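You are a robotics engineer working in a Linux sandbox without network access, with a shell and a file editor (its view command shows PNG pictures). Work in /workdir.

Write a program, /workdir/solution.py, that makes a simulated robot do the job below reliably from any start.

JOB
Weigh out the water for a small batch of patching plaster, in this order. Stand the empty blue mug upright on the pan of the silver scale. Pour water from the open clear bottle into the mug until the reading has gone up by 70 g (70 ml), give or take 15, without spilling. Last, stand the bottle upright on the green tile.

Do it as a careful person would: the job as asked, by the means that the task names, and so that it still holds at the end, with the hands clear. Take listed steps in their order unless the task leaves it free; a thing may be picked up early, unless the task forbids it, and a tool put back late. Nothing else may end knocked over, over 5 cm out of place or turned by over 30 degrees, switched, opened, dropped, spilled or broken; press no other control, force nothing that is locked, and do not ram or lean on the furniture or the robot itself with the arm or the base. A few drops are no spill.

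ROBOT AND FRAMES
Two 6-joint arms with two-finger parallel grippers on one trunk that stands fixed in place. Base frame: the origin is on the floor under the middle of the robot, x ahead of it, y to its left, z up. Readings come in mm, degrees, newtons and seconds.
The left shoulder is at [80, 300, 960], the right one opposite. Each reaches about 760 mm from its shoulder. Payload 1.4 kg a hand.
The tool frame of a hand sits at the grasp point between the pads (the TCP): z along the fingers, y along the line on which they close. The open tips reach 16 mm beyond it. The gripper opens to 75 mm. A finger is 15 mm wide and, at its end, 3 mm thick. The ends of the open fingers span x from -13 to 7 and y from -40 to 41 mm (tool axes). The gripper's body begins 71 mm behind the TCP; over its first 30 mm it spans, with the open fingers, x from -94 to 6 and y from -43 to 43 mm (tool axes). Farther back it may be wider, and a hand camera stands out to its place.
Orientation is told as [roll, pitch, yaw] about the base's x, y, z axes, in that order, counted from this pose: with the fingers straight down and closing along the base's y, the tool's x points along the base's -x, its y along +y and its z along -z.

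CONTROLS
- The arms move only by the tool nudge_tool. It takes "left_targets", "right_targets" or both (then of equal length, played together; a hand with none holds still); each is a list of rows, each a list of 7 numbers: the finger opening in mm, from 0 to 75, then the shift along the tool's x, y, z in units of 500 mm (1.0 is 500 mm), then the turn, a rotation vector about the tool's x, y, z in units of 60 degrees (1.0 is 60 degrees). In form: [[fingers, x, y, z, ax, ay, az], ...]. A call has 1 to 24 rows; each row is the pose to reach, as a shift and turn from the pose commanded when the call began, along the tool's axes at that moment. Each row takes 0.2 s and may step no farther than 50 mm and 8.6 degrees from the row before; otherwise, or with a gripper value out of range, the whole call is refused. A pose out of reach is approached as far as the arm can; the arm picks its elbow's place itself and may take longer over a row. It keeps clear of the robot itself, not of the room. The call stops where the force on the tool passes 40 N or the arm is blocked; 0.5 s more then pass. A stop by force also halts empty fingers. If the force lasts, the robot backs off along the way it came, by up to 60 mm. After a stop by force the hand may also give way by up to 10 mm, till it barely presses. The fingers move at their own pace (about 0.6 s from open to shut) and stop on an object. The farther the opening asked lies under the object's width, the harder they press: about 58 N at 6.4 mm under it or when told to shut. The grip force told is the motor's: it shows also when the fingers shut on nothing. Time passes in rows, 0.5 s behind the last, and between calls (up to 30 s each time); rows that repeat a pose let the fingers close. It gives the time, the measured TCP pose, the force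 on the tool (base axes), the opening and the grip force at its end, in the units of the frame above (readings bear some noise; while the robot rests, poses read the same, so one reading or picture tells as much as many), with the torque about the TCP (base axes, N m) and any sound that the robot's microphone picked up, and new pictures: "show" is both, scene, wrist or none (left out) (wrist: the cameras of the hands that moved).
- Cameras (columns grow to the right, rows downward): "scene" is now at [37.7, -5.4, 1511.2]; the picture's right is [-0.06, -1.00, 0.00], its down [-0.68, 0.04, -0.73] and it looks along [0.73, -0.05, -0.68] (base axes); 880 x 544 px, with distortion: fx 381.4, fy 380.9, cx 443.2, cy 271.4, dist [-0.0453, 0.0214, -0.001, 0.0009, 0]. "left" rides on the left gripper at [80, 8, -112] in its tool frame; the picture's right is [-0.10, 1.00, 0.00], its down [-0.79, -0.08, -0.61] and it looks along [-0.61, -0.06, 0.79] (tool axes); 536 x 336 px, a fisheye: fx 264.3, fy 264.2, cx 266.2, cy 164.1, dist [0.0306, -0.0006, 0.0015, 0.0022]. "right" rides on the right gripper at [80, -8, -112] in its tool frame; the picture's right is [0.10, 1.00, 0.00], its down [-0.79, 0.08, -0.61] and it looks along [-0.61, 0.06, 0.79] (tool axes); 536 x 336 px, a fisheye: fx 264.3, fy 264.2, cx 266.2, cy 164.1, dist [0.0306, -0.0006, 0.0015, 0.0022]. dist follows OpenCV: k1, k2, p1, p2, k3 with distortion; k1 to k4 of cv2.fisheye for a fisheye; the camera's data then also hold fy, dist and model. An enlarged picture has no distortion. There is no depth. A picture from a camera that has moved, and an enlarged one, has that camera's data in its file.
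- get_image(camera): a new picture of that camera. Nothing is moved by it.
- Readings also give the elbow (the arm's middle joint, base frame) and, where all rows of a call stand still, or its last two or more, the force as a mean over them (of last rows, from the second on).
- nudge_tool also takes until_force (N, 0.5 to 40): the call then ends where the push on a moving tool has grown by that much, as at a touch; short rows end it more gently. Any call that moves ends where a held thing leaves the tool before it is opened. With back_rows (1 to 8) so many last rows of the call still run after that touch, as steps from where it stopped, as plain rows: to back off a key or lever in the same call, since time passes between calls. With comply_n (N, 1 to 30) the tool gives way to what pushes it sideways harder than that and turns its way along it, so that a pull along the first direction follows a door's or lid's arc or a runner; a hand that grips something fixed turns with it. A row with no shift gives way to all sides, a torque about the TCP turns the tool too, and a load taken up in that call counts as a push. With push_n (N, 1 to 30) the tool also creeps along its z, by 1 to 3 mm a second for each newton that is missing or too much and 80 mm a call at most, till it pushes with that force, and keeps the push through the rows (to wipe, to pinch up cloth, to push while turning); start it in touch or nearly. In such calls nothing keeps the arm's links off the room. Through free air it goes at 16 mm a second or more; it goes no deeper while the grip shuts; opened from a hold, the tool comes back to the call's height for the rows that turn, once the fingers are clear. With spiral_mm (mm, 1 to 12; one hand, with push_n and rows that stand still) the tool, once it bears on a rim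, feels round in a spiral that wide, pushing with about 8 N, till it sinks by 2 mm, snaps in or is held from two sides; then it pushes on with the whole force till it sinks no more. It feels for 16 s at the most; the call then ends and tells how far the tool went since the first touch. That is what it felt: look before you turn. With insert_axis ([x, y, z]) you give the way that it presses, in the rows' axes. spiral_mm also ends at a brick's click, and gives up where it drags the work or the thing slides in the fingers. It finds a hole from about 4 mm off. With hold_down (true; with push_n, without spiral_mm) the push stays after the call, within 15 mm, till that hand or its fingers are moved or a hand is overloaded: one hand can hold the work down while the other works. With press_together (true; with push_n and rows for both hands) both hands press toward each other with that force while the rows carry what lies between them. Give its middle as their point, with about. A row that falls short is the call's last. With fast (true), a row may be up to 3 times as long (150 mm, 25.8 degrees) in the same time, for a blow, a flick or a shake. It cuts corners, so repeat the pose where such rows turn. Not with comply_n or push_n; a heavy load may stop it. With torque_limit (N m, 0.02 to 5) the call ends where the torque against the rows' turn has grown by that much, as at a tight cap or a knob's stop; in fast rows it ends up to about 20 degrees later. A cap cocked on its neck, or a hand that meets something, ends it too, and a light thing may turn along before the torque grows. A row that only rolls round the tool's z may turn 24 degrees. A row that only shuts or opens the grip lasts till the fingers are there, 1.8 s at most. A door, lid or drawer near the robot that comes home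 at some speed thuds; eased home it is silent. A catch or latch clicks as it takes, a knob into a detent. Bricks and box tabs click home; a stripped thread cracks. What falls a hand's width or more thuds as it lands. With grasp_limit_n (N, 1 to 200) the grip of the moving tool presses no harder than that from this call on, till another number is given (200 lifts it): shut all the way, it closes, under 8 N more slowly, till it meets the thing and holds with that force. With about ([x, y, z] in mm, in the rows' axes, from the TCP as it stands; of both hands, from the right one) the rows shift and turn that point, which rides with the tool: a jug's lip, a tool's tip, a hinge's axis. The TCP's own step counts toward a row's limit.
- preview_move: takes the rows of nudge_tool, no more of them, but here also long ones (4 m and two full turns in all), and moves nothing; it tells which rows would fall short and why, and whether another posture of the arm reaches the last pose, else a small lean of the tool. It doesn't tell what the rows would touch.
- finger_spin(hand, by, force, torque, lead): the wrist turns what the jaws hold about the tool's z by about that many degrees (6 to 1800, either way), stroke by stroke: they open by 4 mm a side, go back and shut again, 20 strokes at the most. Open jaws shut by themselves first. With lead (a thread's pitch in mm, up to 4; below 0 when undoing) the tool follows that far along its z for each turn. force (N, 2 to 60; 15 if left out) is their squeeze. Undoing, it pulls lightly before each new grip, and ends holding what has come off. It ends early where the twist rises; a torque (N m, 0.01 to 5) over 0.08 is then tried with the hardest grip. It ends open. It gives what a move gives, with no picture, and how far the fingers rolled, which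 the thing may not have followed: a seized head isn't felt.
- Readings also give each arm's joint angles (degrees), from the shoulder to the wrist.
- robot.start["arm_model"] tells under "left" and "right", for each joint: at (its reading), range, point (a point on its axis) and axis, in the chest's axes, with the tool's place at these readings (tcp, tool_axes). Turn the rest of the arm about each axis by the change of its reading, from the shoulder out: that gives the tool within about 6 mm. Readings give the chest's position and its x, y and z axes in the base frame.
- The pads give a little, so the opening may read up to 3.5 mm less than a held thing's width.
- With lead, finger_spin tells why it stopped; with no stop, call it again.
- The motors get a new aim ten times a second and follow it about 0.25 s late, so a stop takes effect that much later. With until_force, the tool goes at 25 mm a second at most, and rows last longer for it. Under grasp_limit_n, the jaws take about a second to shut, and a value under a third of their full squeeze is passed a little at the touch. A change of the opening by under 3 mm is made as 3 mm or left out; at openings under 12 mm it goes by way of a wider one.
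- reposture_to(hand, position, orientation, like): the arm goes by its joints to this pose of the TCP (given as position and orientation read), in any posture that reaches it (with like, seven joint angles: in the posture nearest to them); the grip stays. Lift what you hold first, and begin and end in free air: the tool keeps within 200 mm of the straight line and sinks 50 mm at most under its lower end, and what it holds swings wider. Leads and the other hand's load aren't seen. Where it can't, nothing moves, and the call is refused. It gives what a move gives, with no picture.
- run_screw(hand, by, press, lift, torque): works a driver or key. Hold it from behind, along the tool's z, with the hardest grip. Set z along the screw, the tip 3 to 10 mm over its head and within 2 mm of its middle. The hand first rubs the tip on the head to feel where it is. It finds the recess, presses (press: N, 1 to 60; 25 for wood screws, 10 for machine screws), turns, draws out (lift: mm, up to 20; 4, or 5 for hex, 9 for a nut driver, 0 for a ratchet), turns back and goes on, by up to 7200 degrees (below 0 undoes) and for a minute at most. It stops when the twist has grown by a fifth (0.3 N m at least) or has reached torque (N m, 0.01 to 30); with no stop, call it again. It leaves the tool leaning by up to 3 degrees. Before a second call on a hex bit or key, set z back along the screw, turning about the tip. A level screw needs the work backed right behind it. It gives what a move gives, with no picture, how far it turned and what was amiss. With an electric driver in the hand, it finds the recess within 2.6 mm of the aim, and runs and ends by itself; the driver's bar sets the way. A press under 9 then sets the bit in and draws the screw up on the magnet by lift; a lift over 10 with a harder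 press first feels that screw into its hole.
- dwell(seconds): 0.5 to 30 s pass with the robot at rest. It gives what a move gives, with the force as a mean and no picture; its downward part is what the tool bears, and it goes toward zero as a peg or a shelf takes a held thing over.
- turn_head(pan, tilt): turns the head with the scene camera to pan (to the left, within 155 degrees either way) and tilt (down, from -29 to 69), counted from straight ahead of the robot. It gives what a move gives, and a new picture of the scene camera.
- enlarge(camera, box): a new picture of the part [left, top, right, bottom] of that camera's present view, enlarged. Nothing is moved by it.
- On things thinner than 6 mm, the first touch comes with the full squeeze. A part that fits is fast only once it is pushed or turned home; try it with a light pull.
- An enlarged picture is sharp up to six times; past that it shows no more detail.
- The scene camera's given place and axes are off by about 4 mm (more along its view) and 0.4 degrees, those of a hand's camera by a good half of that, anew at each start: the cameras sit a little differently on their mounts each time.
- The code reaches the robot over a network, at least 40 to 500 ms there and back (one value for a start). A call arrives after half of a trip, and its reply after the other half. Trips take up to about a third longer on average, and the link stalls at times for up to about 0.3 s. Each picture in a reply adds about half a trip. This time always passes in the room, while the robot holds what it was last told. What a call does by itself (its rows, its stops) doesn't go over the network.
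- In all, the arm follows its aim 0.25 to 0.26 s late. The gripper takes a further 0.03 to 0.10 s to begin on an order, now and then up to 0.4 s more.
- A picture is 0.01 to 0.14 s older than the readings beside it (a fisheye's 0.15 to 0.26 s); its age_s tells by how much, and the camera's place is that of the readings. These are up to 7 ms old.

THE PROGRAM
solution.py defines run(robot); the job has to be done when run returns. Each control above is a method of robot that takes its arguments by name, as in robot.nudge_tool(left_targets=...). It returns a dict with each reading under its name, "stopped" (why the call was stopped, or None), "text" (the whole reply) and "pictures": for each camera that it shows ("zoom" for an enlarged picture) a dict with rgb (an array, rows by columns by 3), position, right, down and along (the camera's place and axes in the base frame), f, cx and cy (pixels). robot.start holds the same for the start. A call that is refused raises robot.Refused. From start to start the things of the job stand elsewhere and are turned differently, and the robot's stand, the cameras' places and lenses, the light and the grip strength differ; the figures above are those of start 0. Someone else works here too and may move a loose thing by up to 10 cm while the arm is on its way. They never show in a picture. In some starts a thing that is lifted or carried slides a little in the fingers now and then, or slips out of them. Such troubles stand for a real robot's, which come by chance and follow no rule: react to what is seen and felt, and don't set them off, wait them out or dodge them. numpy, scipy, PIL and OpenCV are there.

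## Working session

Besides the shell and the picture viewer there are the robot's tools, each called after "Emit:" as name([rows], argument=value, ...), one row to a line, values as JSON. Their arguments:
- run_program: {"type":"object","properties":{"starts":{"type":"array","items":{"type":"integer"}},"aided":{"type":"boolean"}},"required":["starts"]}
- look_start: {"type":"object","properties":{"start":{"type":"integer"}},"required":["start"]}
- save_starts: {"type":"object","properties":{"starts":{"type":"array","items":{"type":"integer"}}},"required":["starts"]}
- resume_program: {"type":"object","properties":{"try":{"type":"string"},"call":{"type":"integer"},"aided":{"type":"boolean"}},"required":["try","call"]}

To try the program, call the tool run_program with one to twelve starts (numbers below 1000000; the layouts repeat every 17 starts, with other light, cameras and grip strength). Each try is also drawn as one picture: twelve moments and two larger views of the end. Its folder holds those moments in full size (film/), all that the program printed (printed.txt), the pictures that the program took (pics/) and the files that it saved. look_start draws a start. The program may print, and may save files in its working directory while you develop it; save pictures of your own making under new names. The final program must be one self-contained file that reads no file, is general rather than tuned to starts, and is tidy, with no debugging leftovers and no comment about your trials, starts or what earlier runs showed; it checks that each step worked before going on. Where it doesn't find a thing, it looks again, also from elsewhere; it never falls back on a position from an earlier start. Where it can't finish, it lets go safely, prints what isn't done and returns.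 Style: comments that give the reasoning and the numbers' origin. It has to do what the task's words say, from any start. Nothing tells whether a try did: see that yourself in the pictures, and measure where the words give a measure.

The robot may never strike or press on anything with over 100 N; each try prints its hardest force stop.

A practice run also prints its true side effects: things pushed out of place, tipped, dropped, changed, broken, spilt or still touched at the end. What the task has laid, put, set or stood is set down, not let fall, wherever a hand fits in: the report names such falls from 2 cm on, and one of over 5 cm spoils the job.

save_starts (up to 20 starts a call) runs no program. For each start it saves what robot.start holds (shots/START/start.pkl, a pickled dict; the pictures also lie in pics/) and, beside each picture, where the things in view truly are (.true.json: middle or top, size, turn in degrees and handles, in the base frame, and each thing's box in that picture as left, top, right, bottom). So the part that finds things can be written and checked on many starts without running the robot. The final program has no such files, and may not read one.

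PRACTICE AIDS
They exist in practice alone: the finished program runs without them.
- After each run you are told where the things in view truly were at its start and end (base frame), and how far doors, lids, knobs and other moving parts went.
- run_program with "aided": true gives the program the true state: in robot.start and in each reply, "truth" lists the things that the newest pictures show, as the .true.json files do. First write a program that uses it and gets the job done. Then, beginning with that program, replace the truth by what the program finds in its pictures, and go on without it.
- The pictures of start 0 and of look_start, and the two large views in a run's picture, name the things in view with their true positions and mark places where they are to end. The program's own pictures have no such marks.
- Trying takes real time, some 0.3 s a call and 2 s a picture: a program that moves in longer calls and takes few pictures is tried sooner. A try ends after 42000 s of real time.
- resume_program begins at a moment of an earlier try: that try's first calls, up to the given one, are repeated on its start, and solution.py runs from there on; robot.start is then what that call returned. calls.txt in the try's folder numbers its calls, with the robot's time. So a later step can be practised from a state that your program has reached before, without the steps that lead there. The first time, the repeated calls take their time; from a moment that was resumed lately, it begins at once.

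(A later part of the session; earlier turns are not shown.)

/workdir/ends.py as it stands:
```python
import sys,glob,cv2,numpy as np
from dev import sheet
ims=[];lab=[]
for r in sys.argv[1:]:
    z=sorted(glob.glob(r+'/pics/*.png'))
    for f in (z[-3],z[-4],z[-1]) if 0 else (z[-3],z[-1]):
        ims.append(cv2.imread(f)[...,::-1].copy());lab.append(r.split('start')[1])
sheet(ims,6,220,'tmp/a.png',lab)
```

Emit:
run_program(starts=[424,425,426,427,428,429,430,431,432,433,434,435])

```text
start 424: the program ran to its end; ended at 182 s after 244 calls; force stops 0; side effects: none; picture: runs/032_start424/film.png
truly, at the start (base frame, mm): mug middle [524.0, 227.0, 942.0], turned 90.0 degrees; tint scale pan top [593.0, 50.0, 913.0], turned -90.0 degrees; water bottle middle [572.0, -116.0, 991.0], turned 3.0 degrees; wall tile middle [420.0, -186.0, 899.0], turned 121.0 degrees; water bottle cap middle [555.0, -250.0, 901.0], turned -90.0 degrees; small mixing paddle middle [552.0, -400.0, 908.0], turned -90.0 degrees; tint scale tare button middle [489.0, -5.0, 914.0], slid to -0.0 (shut 0.0, open 2.0); tint scale middle [575.0, 50.0, 904.0], turned -90.0 degrees; middle worktop cabinet drawer middle [644.0, 85.0, 774.0], slid to 0.0 (shut 0.0, open 439.0); right worktop cabinet top drawer middle [644.0, -520.0, 774.0], slid to 0.0 (shut 0.0, open 439.0); proud brass screw middle [720.0, -330.0, 948.0], slid to 0.0 (shut 0.0, open 21.0); proud black screw middle [720.0, -260.0, 948.0], slid to 0.0 (shut 0.0, open 21.0); filled drywall patch middle [750.0, 320.0, 901.0], turned -86.0 degrees
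truly, at the end (base frame, mm): mug middle [599.0, 68.0, 960.0], turned 74.0 degrees; tint scale pan top [593.0, 50.0, 913.0], turned -90.0 degrees; water bottle middle [422.0, -183.0, 999.0], turned 3.0 degrees; wall tile middle [420.0, -186.0, 899.0], turned 121.0 degrees; small mixing paddle middle [552.0, -400.0, 908.0], turned -90.0 degrees; water bottle cap middle [555.0, -250.0, 901.0], turned -90.0 degrees; cordless drill direction switch middle [684.0, -577.0, 927.0], slid to 0.0 (shut 0.0, open 14.0)
truly, parts that move: tint scale tare button slides from 0 (shut) to 2 (open) mm: -0 at the start, -0 to -0 on the way, -0 at the end; middle worktop cabinet drawer slides from 0 (shut) to 439 (open) mm: 0 at the start, 0 to 0 on the way, 0 at the end; right worktop cabinet top drawer slides from 0 (shut) to 439 (open) mm: 0 at the start, 0 to 0 on the way, 0 at the end; proud brass screw slides from 0 (shut) to 21 (open) mm: 0 at the start, 0 to 0 on the way, 0 at the end; proud black screw slides from 0 (shut) to 21 (open) mm: 0 at the start, 0 to 0 on the way, 0 at the end; cordless drill direction switch slides from 0 (shut) to 14 (open) mm: 0 at the start, 0 to 0 on the way, 0 at the end
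Done: 73 g of water, from 300 g to 373 g.

start 425: the program ran to its end; ended at 216 s after 235 calls; force stops 0; side effects: none; picture: runs/032_start425/film.png
truly, at the start (base frame, mm): mug middle [505.0, 241.0, 942.0], turned -175.0 degrees; tint scale pan top [584.0, 50.0, 913.0], turned -90.0 degrees; water bottle middle [569.0, -119.0, 991.0], turned 155.0 degrees; wall tile middle [429.0, -209.0, 899.0], turned -12.0 degrees; water bottle cap middle [546.0, -250.0, 901.0], turned -90.0 degrees; small mixing paddle middle [543.0, -400.0, 908.0], turned -90.0 degrees; tint scale tare button middle [480.0, -5.0, 914.0], slid to -0.0 (shut 0.0, open 2.0); tint scale middle [566.0, 50.0, 904.0], turned -90.0 degrees; right worktop cabinet top drawer middle [644.0, -520.0, 774.0], slid to 0.0 (shut 0.0, open 439.0); proud brass screw middle [720.0, -330.0, 948.0], slid to 0.0 (shut 0.0, open 21.0); middle worktop cabinet drawer middle [644.0, 85.0, 774.0], slid to 0.0 (shut 0.0, open 439.0); proud black screw middle [720.0, -260.0, 948.0], slid to 0.0 (shut 0.0, open 21.0); filled drywall patch middle [750.0, 320.0, 901.0], turned -86.0 degrees
truly, at the end (base frame, mm): mug middle [573.0, 48.0, 960.0], turned 157.0 degrees; tint scale pan top [584.0, 50.0, 913.0], turned -90.0 degrees; water bottle middle [431.0, -207.0, 999.0], turned 149.0 degrees; wall tile middle [429.0, -209.0, 899.0], turned -12.0 degrees; small mixing paddle middle [543.0, -400.0, 908.0], turned -90.0 degrees; water bottle cap middle [546.0, -250.0, 901.0], turned -90.0 degrees
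truly, parts that move: tint scale tare button slides from 0 (shut) to 2 (open) mm: -0 at the start, -0 to -0 on the way, -0 at the end; right worktop cabinet top drawer slides from 0 (shut) to 439 (open) mm: 0 at the start, 0 to 0 on the way, 0 at the end; proud brass screw slides from 0 (shut) to 21 (open) mm: 0 at the start, 0 to 0 on the way, 0 at the end; middle worktop cabinet drawer slides from 0 (shut) to 439 (open) mm: 0 at the start, 0 to 0 on the way, 0 at the end; proud black screw slides from 0 (shut) to 21 (open) mm: 0 at the start, 0 to 0 on the way, 0 at the end; heat gun switch slides from 0 (shut) to 14 (open) mm: 0 at the start, 0 to 0 on the way, 0 at the end
Done: 69 g of water, from 300 g to 369 g.

start 426: the program ran to its end; ended at 228 s after 250 calls; force stops 0; side effects: none; picture: runs/032_start426/film.png
truly, at the start (base frame, mm): mug middle [540.0, 207.0, 942.0], turned 155.0 degrees; tint scale pan top [638.0, 0.0, 913.0], turned -90.0 degrees; water bottle middle [675.0, -290.0, 991.0], turned 28.0 degrees; wall tile middle [499.0, -287.0, 899.0], turned -98.0 degrees; water bottle cap middle [600.0, -300.0, 901.0], turned -90.0 degrees; small mixing paddle middle [597.0, -450.0, 908.0], turned -90.0 degrees; tint scale tare button middle [534.0, -55.0, 914.0], slid to -0.0 (shut 0.0, open 2.0); tint scale middle [620.0, 0.0, 904.0], turned -90.0 degrees; proud black screw middle [820.0, -360.0, 948.0], slid to 0.0 (shut 0.0, open 21.0); proud brass screw middle [820.0, -430.0, 948.0], slid to 0.0 (shut 0.0, open 21.0)
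truly, at the end (base frame, mm): mug middle [620.0, 7.0, 960.0], turned 134.0 degrees; tint scale pan top [638.0, 0.0, 913.0], turned -90.0 degrees; water bottle middle [503.0, -287.0, 999.0], turned 30.0 degrees; wall tile middle [499.0, -287.0, 899.0], turned -98.0 degrees; small mixing paddle middle [597.0, -450.0, 908.0], turned -90.0 degrees
truly, parts that move: tint scale tare button slides from 0 (shut) to 2 (open) mm: -0 at the start, -0 to -0 on the way, -0 at the end; proud black screw slides from 0 (shut) to 21 (open) mm: 0 at the start, 0 to 0 on the way, 0 at the end; proud brass screw slides from 0 (shut) to 21 (open) mm: 0 at the start, 0 to 0 on the way, 0 at the end; middle worktop cabinet drawer slides from 0 (shut) to 439 (open) mm: 0 at the start, 0 to 0 on the way, 0 at the end; moisture meter switch slides from 0 (shut) to 14 (open) mm: 0 at the start, 0 to 0 on the way, 0 at the end; sunk screw slides from 0 (shut) to 21 (open) mm: 18.9 at the start, 18.9 to 18.9 on the way, 18.9 at the end; right worktop cabinet top drawer slides from 0 (shut) to 439 (open) mm: 0 at the start, 0 to 0 on the way, 0 at the end; cordless drill direction switch slides from 0 (shut) to 14 (open) mm: 0 at the start, 0 to 0 on the way, 0 at the end
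Done: 74 g of water, from 300 g to 374 g.

start 427: the program ran to its end; ended at 224 s after 268 calls; force stops 0; side effects: none; picture: runs/032_start427/film.png
truly, at the start (base frame, mm): mug middle [533.0, 178.0, 942.0], turned 24.0 degrees; tint scale pan top [638.0, -85.0, 913.0], turned -90.0 degrees; water bottle middle [688.0, -240.0, 991.0], turned 3.0 degrees; wall tile middle [579.0, -264.0, 899.0], turned -83.0 degrees; tint scale tare button middle [534.0, -140.0, 914.0], slid to -0.0 (shut 0.0, open 2.0); tint scale middle [620.0, -85.0, 904.0], turned -90.0 degrees; small mixing paddle middle [597.0, -535.0, 908.0], turned -90.0 degrees; middle worktop cabinet drawer middle [744.0, -115.0, 774.0], slid to 0.0 (shut 0.0, open 439.0); left worktop cabinet top drawer middle [743.0, 500.0, 773.0], slid to 0.0 (shut 0.0, open 439.0)
truly, at the end (base frame, mm): mug middle [640.0, -88.0, 960.0], turned 8.0 degrees; tint scale pan top [638.0, -85.0, 913.0], turned -90.0 degrees; water bottle middle [583.0, -266.0, 999.0], turned 1.0 degrees; wall tile middle [579.0, -264.0, 899.0], turned -83.0 degrees; small mixing paddle middle [597.0, -535.0, 908.0], turned -90.0 degrees; water bottle cap middle [600.0, -385.0, 901.0], turned -90.0 degrees
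truly, parts that move: tint scale tare button slides from 0 (shut) to 2 (open) mm: -0 at the start, -0 to -0 on the way, -0 at the end; middle worktop cabinet drawer slides from 0 (shut) to 439 (open) mm: 0 at the start, 0 to 0 on the way, 0 at the end; left worktop cabinet top drawer slides from 0 (shut) to 439 (open) mm: 0 at the start, 0 to 0 on the way, 0 at the end; proud black screw slides from 0 (shut) to 21 (open) mm: 0 at the start, 0 to 0 on the way, 0 at the end; moisture meter switch slides from 0 (shut) to 14 (open) mm: 0 at the start, 0 to 0 on the way, 0 at the end; proud brass screw slides from 0 (shut) to 21 (open) mm: 0 at the start, 0 to 0 on the way, 0 at the end
Looking afresh, because the mug isn't where it was seen.
Looking afresh, because the left arm stopped: stopped in row 4 (left hand): the held thing left the tool; the commanded pose is now the measured one.
Done: 70 g of water, from 300 g to 370 g.

start 428: the program ran to its end; ended at 224 s after 226 calls; force stops 0; side effects: none; picture: runs/032_start428/film.png
truly, at the start (base frame, mm): mug middle [403.0, 272.0, 942.0], turned 115.0 degrees; tint scale pan top [538.0, 47.0, 913.0], turned -90.0 degrees; water bottle middle [529.0, -112.0, 991.0], turned 70.0 degrees; wall tile middle [408.0, -150.0, 899.0], turned 68.0 degrees; water bottle cap middle [500.0, -253.0, 901.0], turned -90.0 degrees; small mixing paddle middle [497.0, -403.0, 908.0], turned -90.0 degrees; tint scale tare button middle [434.0, -8.0, 914.0], slid to -0.0 (shut 0.0, open 2.0); tint scale middle [520.0, 47.0, 904.0], turned -90.0 degrees; proud black screw middle [720.0, -310.0, 948.0], slid to 0.0 (shut 0.0, open 21.0); proud brass screw middle [720.0, -380.0, 948.0], slid to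 0.0 (shut 0.0, open 21.0); sunk screw middle [720.0, -450.0, 929.0], slid to 18.9 (shut 0.0, open 21.0); right worktop cabinet top drawer middle [644.0, -570.0, 774.0], slid to 0.0 (shut 0.0, open 439.0)
truly, at the end (base frame, mm): mug middle [536.0, 60.0, 960.0], turned 95.0 degrees; tint scale pan top [538.0, 47.0, 913.0], turned -90.0 degrees; water bottle middle [415.0, -148.0, 999.0], turned 72.0 degrees; wall tile middle [408.0, -150.0, 899.0], turned 68.0 degrees; small mixing paddle middle [497.0, -403.0, 908.0], turned -90.0 degrees; water bottle cap middle [500.0, -253.0, 901.0], turned -90.0 degrees
truly, parts that move: tint scale tare button slides from 0 (shut) to 2 (open) mm: -0 at the start, -0 to -0 on the way, -0 at the end; proud black screw slides from 0 (shut) to 21 (open) mm: 0 at the start, 0 to 0 on the way, 0 at the end; proud brass screw slides from 0 (shut) to 21 (open) mm: 0 at the start, 0 to 0 on the way, 0 at the end; sunk screw slides from 0 (shut) to 21 (open) mm: 18.9 at the start, 18.9 to 18.9 on the way, 18.9 at the end; right worktop cabinet top drawer slides from 0 (shut) to 439 (open) mm: 0 at the start, 0 to 0 on the way, 0 at the end; middle worktop cabinet drawer slides from 0 (shut) to 439 (open) mm: 0 at the start, 0 to 0 on the way, 0 at the end; moisture meter switch slides from 0 (shut) to 14 (open) mm: 0 at the start, 0 to 0 on the way, 0 at the end
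Done: 68 g of water, from 300 g to 368 g.

start 429: the program ran to its end; ended at 238 s after 233 calls; force stops 0; side effects: none; picture: runs/032_start429/film.png
truly, at the start (base frame, mm): mug middle [556.0, 229.0, 942.0], turned 87.0 degrees; tint scale pan top [638.0, 14.0, 913.0], turned -90.0 degrees; water bottle middle [699.0, -151.0, 991.0], turned 20.0 degrees; wall tile middle [520.0, -176.0, 899.0], turned -90.0 degrees; water bottle cap middle [600.0, -286.0, 901.0], turned -90.0 degrees; small mixing paddle middle [597.0, -436.0, 908.0], turned -90.0 degrees; tint scale tare button middle [534.0, -41.0, 914.0], slid to -0.0 (shut 0.0, open 2.0); tint scale middle [620.0, 14.0, 904.0], turned -90.0 degrees; right worktop cabinet top drawer middle [744.0, -520.0, 774.0], slid to 0.0 (shut 0.0, open 439.0); middle worktop cabinet drawer middle [744.0, 85.0, 774.0], slid to 0.0 (shut 0.0, open 439.0); proud brass screw middle [820.0, -330.0, 948.0], slid to 0.0 (shut 0.0, open 21.0); proud black screw middle [820.0, -260.0, 948.0], slid to 0.0 (shut 0.0, open 21.0)
truly, at the end (base frame, mm): mug middle [633.0, 23.0, 960.0], turned 72.0 degrees; tint scale pan top [638.0, 14.0, 913.0], turned -90.0 degrees; water bottle middle [518.0, -176.0, 999.0], turned 22.0 degrees; wall tile middle [520.0, -176.0, 899.0], turned -90.0 degrees; small mixing paddle middle [597.0, -436.0, 908.0], turned -90.0 degrees
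truly, parts that move: tint scale tare button slides from 0 (shut) to 2 (open) mm: -0 at the start, -0 to -0 on the way, -0 at the end; right worktop cabinet top drawer slides from 0 (shut) to 439 (open) mm: 0 at the start, 0 to 0 on the way, 0 at the end; middle worktop cabinet drawer slides from 0 (shut) to 439 (open) mm: 0 at the start, 0 to 0 on the way, 0 at the end; proud brass screw slides from 0 (shut) to 21 (open) mm: 0 at the start, 0 to 0 on the way, 0 at the end; proud black screw slides from 0 (shut) to 21 (open) mm: 0 at the start, 0 to 0 on the way, 0 at the end; moisture meter switch slides from 0 (shut) to 14 (open) mm: 0 at the start, 0 to 0 on the way, 0 at the end; cordless drill direction switch slides from 0 (shut) to 14 (open) mm: 0 at the start, 0 to 0 on the way, 0 at the end
Done: 69 g of water, from 300 g to 369 g.

start 430: the program ran to its end; ended at 251 s after 226 calls; force stops 0; side effects: none; picture: runs/032_start430/film.png
truly, at the start (base frame, mm): mug middle [552.0, 299.0, 942.0], turned 65.0 degrees; tint scale pan top [573.0, 0.0, 913.0], turned -90.0 degrees; water bottle middle [579.0, -221.0, 991.0], turned 93.0 degrees; wall tile middle [423.0, -209.0, 899.0], turned -96.0 degrees; water bottle cap middle [535.0, -300.0, 901.0], turned -90.0 degrees; small mixing paddle middle [532.0, -450.0, 908.0], turned -90.0 degrees; tint scale tare button middle [469.0, -55.0, 914.0], slid to -0.0 (shut 0.0, open 2.0); tint scale middle [555.0, 0.0, 904.0], turned -90.0 degrees; proud black screw middle [720.0, -310.0, 948.0], slid to 0.0 (shut 0.0, open 21.0); proud brass screw middle [720.0, -380.0, 948.0], slid to 0.0 (shut 0.0, open 21.0); middle worktop cabinet drawer middle [644.0, 35.0, 774.0], slid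 to 0.0 (shut 0.0, open 439.0); right worktop cabinet top drawer middle [644.0, -570.0, 774.0], slid to 0.0 (shut 0.0, open 439.0); filled drywall patch middle [750.0, 270.0, 901.0], turned -86.0 degrees
truly, at the end (base frame, mm): mug middle [584.0, 25.0, 960.0], turned 41.0 degrees; tint scale pan top [573.0, 0.0, 913.0], turned -90.0 degrees; water bottle middle [424.0, -211.0, 999.0], turned 98.0 degrees; wall tile middle [423.0, -209.0, 899.0], turned -96.0 degrees; small mixing paddle middle [532.0, -450.0, 908.0], turned -90.0 degrees; water bottle cap middle [535.0, -300.0, 901.0], turned -90.0 degrees
truly, parts that move: tint scale tare button slides from 0 (shut) to 2 (open) mm: -0 at the start, -0 to -0 on the way, -0 at the end; proud black screw slides from 0 (shut) to 21 (open) mm: 0 at the start, 0 to 0 on the way, 0 at the end; proud brass screw slides from 0 (shut) to 21 (open) mm: 0 at the start, 0 to 0 on the way, 0 at the end; middle worktop cabinet drawer slides from 0 (shut) to 439 (open) mm: 0 at the start, 0 to 0 on the way, 0 at the end; right worktop cabinet top drawer slides from 0 (shut) to 439 (open) mm: 0 at the start, 0 to 0 on the way, 0 at the end; moisture meter switch slides from 0 (shut) to 14 (open) mm: 0 at the start, 0 to 0 on the way, 0 at the end; sunk screw slides from 0 (shut) to 21 (open) mm: 18.9 at the start, 18.9 to 18.9 on the way, 18.9 at the end; cordless drill direction switch slides from 0 (shut) to 14 (open) mm: 0 at the start, 0 to 0 on the way, 0 at the end
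Done: 68 g of water, from 300 g to 368 g.

start 431: the program ran to its end; ended at 176 s after 236 calls; force stops 0; side effects: none; picture: runs/032_start431/film.png
truly, at the start (base frame, mm): mug middle [576.0, 235.0, 942.0], turned 153.0 degrees; tint scale pan top [585.0, 0.0, 913.0], turned -90.0 degrees; water bottle middle [556.0, -137.0, 991.0], turned 168.0 degrees; wall tile middle [432.0, -297.0, 899.0], turned -178.0 degrees; water bottle cap middle [547.0, -300.0, 901.0], turned -90.0 degrees; tint scale tare button middle [481.0, -55.0, 914.0], slid to -0.0 (shut 0.0, open 2.0); small mixing paddle middle [544.0, -450.0, 908.0], turned -90.0 degrees; tint scale middle [567.0, 0.0, 904.0], turned -90.0 degrees; proud black screw middle [720.0, -310.0, 948.0], slid to 0.0 (shut 0.0, open 21.0); proud brass screw middle [720.0, -380.0, 948.0], slid to 0.0 (shut 0.0, open 21.0); middle worktop cabinet drawer middle [644.0, 35.0, 774.0], slid to 0.0 (shut 0.0, open 439.0); filled drywall patch middle [750.0, 270.0, 901.0], turned -86.0 degrees; right worktop cabinet top drawer middle [644.0, -570.0, 774.0], slid to 0.0 (shut 0.0, open 439.0)
truly, at the end (base frame, mm): mug middle [573.0, 16.0, 960.0], turned 126.0 degrees; tint scale pan top [585.0, 0.0, 913.0], turned -90.0 degrees; water bottle middle [436.0, -297.0, 999.0], turned 150.0 degrees; wall tile middle [432.0, -297.0, 899.0], turned -178.0 degrees; small mixing paddle middle [544.0, -450.0, 908.0], turned -90.0 degrees; water bottle cap middle [547.0, -300.0, 901.0], turned -90.0 degrees
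truly, parts that move: tint scale tare button slides from 0 (shut) to 2 (open) mm: -0 at the start, -0 to -0 on the way, -0 at the end; proud black screw slides from 0 (shut) to 21 (open) mm: 0 at the start, 0 to 0 on the way, 0 at the end; proud brass screw slides from 0 (shut) to 21 (open) mm: 0 at the start, 0 to 0 on the way, 0 at the end; middle worktop cabinet drawer slides from 0 (shut) to 439 (open) mm: 0 at the start, 0 to 0 on the way, 0 at the end; right worktop cabinet top drawer slides from 0 (shut) to 439 (open) mm: 0 at the start, 0 to 0 on the way, 0 at the end; left worktop cabinet top drawer slides from 0 (shut) to 439 (open) mm: 0 at the start, 0 to 0 on the way, 0 at the end; heat gun switch slides from 0 (shut) to 14 (open) mm: 0 at the start, 0 to 0 on the way, 0 at the end; cordless drill direction switch slides from 0 (shut) to 14 (open) mm: 0 at the start, 0 to 0 on the way, 0 at the end
Done: 70 g of water, from 300 g to 370 g.

start 432: the program ran to its end; ended at 228 s after 232 calls; force stops 0; side effects: none; picture: runs/032_start432/film.png
truly, at the start (base frame, mm): mug middle [586.0, 342.0, 942.0], turned -21.0 degrees; tint scale pan top [576.0, 50.0, 913.0], turned -90.0 degrees; water bottle middle [629.0, -121.0, 991.0], turned -110.0 degrees; wall tile middle [414.0, -209.0, 899.0], turned 83.0 degrees; water bottle cap middle [538.0, -250.0, 901.0], turned -90.0 degrees; small mixing paddle middle [535.0, -400.0, 908.0], turned -90.0 degrees; tint scale tare button middle [472.0, -5.0, 914.0], slid to -0.0 (shut 0.0, open 2.0); tint scale middle [558.0, 50.0, 904.0], turned -90.0 degrees; right worktop cabinet top drawer middle [644.0, -520.0, 774.0], slid to 0.0 (shut 0.0, open 439.0); middle worktop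 cabinet drawer middle [644.0, 85.0, 774.0], slid to 0.0 (shut 0.0, open 439.0); proud brass screw middle [720.0, -330.0, 948.0], slid to 0.0 (shut 0.0, open 21.0); proud black screw middle [720.0, -260.0, 948.0], slid to 0.0 (shut 0.0, open 21.0); filled drywall patch middle [750.0, 320.0, 901.0], turned -86.0 degrees
truly, at the end (base frame, mm): mug middle [588.0, 36.0, 960.0], turned -44.0 degrees; tint scale pan top [576.0, 50.0, 913.0], turned -90.0 degrees; water bottle middle [418.0, -212.0, 999.0], turned -113.0 degrees; wall tile middle [414.0, -209.0, 899.0], turned 83.0 degrees; small mixing paddle middle [535.0, -400.0, 908.0], turned -90.0 degrees; water bottle cap middle [538.0, -250.0, 901.0], turned -90.0 degrees
truly, parts that move: tint scale tare button slides from 0 (shut) to 2 (open) mm: -0 at the start, -0 to -0 on the way, -0 at the end; right worktop cabinet top drawer slides from 0 (shut) to 439 (open) mm: 0 at the start, 0 to 0 on the way, 0 at the end; middle worktop cabinet drawer slides from 0 (shut) to 439 (open) mm: 0 at the start, 0 to 0 on the way, 0 at the end; proud brass screw slides from 0 (shut) to 21 (open) mm: 0 at the start, 0 to 0 on the way, 0 at the end; proud black screw slides from 0 (shut) to 21 (open) mm: 0 at the start, 0 to 0 on the way, 0 at the end; left worktop cabinet top drawer slides from 0 (shut) to 439 (open) mm: 0 at the start, 0 to 0 on the way, 0 at the end; moisture meter switch slides from 0 (shut) to 14 (open) mm: 0 at the start, 0 to 0 on the way, 0 at the end
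Looking afresh, because the mug isn't where it was seen.
Done: 70 g of water, from 300 g to 370 g.

start 433: the program ran to its end; ended at 312 s after 236 calls; force stops 0; side effects: none; picture: runs/032_start433/film.png
truly, at the start (base frame, mm): mug middle [443.0, 170.0, 942.0], turned -141.0 degrees; tint scale pan top [544.0, 0.0, 913.0], turned -90.0 degrees; water bottle middle [576.0, -259.0, 991.0], turned 174.0 degrees; wall tile middle [418.0, -147.0, 899.0], turned -176.0 degrees; small mixing paddle middle [503.0, -450.0, 908.0], turned -90.0 degrees; water bottle cap middle [506.0, -300.0, 901.0], turned -90.0 degrees; tint scale middle [526.0, 0.0, 904.0], turned -90.0 degrees; tint scale tare button middle [440.0, -55.0, 914.0], slid to -0.0 (shut 0.0, open 2.0); filled drywall patch middle [700.0, 270.0, 901.0], turned -86.0 degrees; cordless drill direction switch middle [634.0, -627.0, 927.0], slid to 0.0 (shut 0.0, open 14.0)
truly, at the end (base frame, mm): mug middle [532.0, -13.0, 960.0], turned -158.0 degrees; tint scale pan top [544.0, 0.0, 913.0], turned -90.0 degrees; water bottle middle [420.0, -143.0, 999.0], turned -168.0 degrees; wall tile middle [418.0, -147.0, 899.0], turned -176.0 degrees; small mixing paddle middle [503.0, -450.0, 908.0], turned -90.0 degrees; water bottle cap middle [506.0, -300.0, 901.0], turned -90.0 degrees; cordless drill direction switch middle [634.0, -627.0, 927.0], slid to 0.0 (shut 0.0, open 14.0)
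truly, parts that move: tint scale tare button slides from 0 (shut) to 2 (open) mm: -0 at the start, -0 to -0 on the way, -0 at the end; cordless drill direction switch slides from 0 (shut) to 14 (open) mm: 0 at the start, 0 to 0 on the way, 0 at the end; middle worktop cabinet drawer slides from 0 (shut) to 439 (open) mm: 0 at the start, 0 to 0 on the way, 0 at the end; sunk screw slides from 0 (shut) to 21 (open) mm: 18.9 at the start, 18.9 to 18.9 on the way, 18.9 at the end; proud black screw slides from 0 (shut) to 21 (open) mm: 0 at the start, 0 to 0 on the way, 0 at the end; proud brass screw slides from 0 (shut) to 21 (open) mm: 0 at the start, 0 to 0 on the way, 0 at the end; right worktop cabinet top drawer slides from 0 (shut) to 439 (open) mm: 0 at the start, 0 to 0 on the way, 0 at the end; cordless drill pack release key slides from 0 (shut) to 3 (open) mm: -0 at the start, -0 to -0 on the way, -0 at the end
Done: 75 g of water, from 300 g to 375 g.

start 434: the program ran to its end; ended at 273 s after 242 calls; force stops 0; side effects: none; picture: runs/032_start434/film.png
truly, at the start (base frame, mm): mug middle [545.0, 260.0, 942.0], turned -173.0 degrees; tint scale pan top [638.0, 112.0, 913.0], turned -90.0 degrees; water bottle middle [724.0, -185.0, 991.0], turned 88.0 degrees; wall tile middle [529.0, -53.0, 899.0], turned 170.0 degrees; small mixing paddle middle [597.0, -338.0, 908.0], turned -90.0 degrees; water bottle cap middle [600.0, -188.0, 901.0], turned -90.0 degrees; tint scale tare button middle [534.0, 57.0, 914.0], slid to -0.0 (shut 0.0, open 2.0); tint scale middle [620.0, 112.0, 904.0], turned -90.0 degrees; right worktop cabinet top drawer middle [744.0, -520.0, 774.0], slid to 0.0 (shut 0.0, open 439.0); proud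 brass screw middle [820.0, -330.0, 948.0], slid to 0.0 (shut 0.0, open 21.0); proud black screw middle [820.0, -260.0, 948.0], slid to 0.0 (shut 0.0, open 21.0)
truly, at the end (base frame, mm): mug middle [607.0, 111.0, 960.0], turned -177.0 degrees; tint scale pan top [638.0, 112.0, 913.0], turned -90.0 degrees; water bottle middle [525.0, -53.0, 999.0], turned 105.0 degrees; wall tile middle [529.0, -53.0, 899.0], turned 170.0 degrees; small mixing paddle middle [597.0, -338.0, 908.0], turned -90.0 degrees
truly, parts that move: tint scale tare button slides from 0 (shut) to 2 (open) mm: -0 at the start, -0 to -0 on the way, -0 at the end; right worktop cabinet top drawer slides from 0 (shut) to 439 (open) mm: 0 at the start, 0 to 0 on the way, 0 at the end; proud brass screw slides from 0 (shut) to 21 (open) mm: 0 at the start, 0 to 0 on the way, 0 at the end; proud black screw slides from 0 (shut) to 21 (open) mm: 0 at the start, 0 to 0 on the way, 0 at the end; middle worktop cabinet drawer slides from 0 (shut) to 439 (open) mm: 0 at the start, 0 to 0 on the way, 0 at the end; moisture meter switch slides from 0 (shut) to 14 (open) mm: 0 at the start, 0 to 0 on the way, 0 at the end; cordless drill direction switch slides from 0 (shut) to 14 (open) mm: 0 at the start, 0 to 0 on the way, 0 at the end; cordless drill pack release key slides from 0 (shut) to 3 (open) mm: -0 at the start, -0 to -0 on the way, -0 at the end
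Looking afresh, because the mug isn't where it was seen.
Done: 77 g of water, from 300 g to 377 g.

start 435: the program ran to its end; ended at 275 s after 223 calls; force stops 0; side effects: none; picture: runs/032_start435/film.png
truly, at the start (base frame, mm): mug middle [564.0, 266.0, 942.0], turned -83.0 degrees; tint scale pan top [538.0, 0.0, 913.0], turned -90.0 degrees; water bottle middle [504.0, -151.0, 991.0], turned -141.0 degrees; wall tile middle [401.0, -257.0, 899.0], turned 87.0 degrees; water bottle cap middle [500.0, -300.0, 901.0], turned -90.0 degrees; small mixing paddle middle [497.0, -450.0, 908.0], turned -90.0 degrees; tint scale tare button middle [434.0, -55.0, 914.0], slid to -0.0 (shut 0.0, open 2.0); tint scale middle [520.0, 0.0, 904.0], turned -90.0 degrees; proud black screw middle [720.0, -360.0, 948.0], slid to 0.0 (shut 0.0, open 21.0); proud brass screw middle [720.0, -430.0, 948.0], slid to 0.0 (shut 0.0, open 21.0)
truly, at the end (base frame, mm): mug middle [532.0, -13.0, 960.0], turned -113.0 degrees; tint scale pan top [538.0, 0.0, 913.0], turned -90.0 degrees; water bottle middle [399.0, -257.0, 999.0], turned -153.0 degrees; wall tile middle [401.0, -257.0, 899.0], turned 87.0 degrees; small mixing paddle middle [497.0, -450.0, 908.0], turned -90.0 degrees; water bottle cap middle [500.0, -300.0, 901.0], turned -90.0 degrees
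truly, parts that move: tint scale tare button slides from 0 (shut) to 2 (open) mm: -0 at the start, -0 to -0 on the way, -0 at the end; proud black screw slides from 0 (shut) to 21 (open) mm: 0 at the start, 0 to 0 on the way, 0 at the end; proud brass screw slides from 0 (shut) to 21 (open) mm: 0 at the start, 0 to 0 on the way, 0 at the end; middle worktop cabinet drawer slides from 0 (shut) to 439 (open) mm: 0 at the start, 0 to 0 on the way, 0 at the end; left worktop cabinet top drawer slides from 0 (shut) to 439 (open) mm: 0 at the start, 0 to 0 on the way, 0 at the end; yellow orbital sander switch slides from 0 (shut) to 14 (open) mm: -0 at the start, -0 to -0 on the way, -0 at the end; moisture meter switch slides from 0 (shut) to 14 (open) mm: 0 at the start, 0 to 0 on the way, 0 at the end
Looking afresh, because the mug isn't where it was seen.
Done: 69 g of water, from 300 g to 369 g.
```

```bash
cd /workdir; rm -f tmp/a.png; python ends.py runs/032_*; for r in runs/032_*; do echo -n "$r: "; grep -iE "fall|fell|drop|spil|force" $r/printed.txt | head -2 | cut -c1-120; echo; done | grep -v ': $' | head
```

```text
(no output)
```

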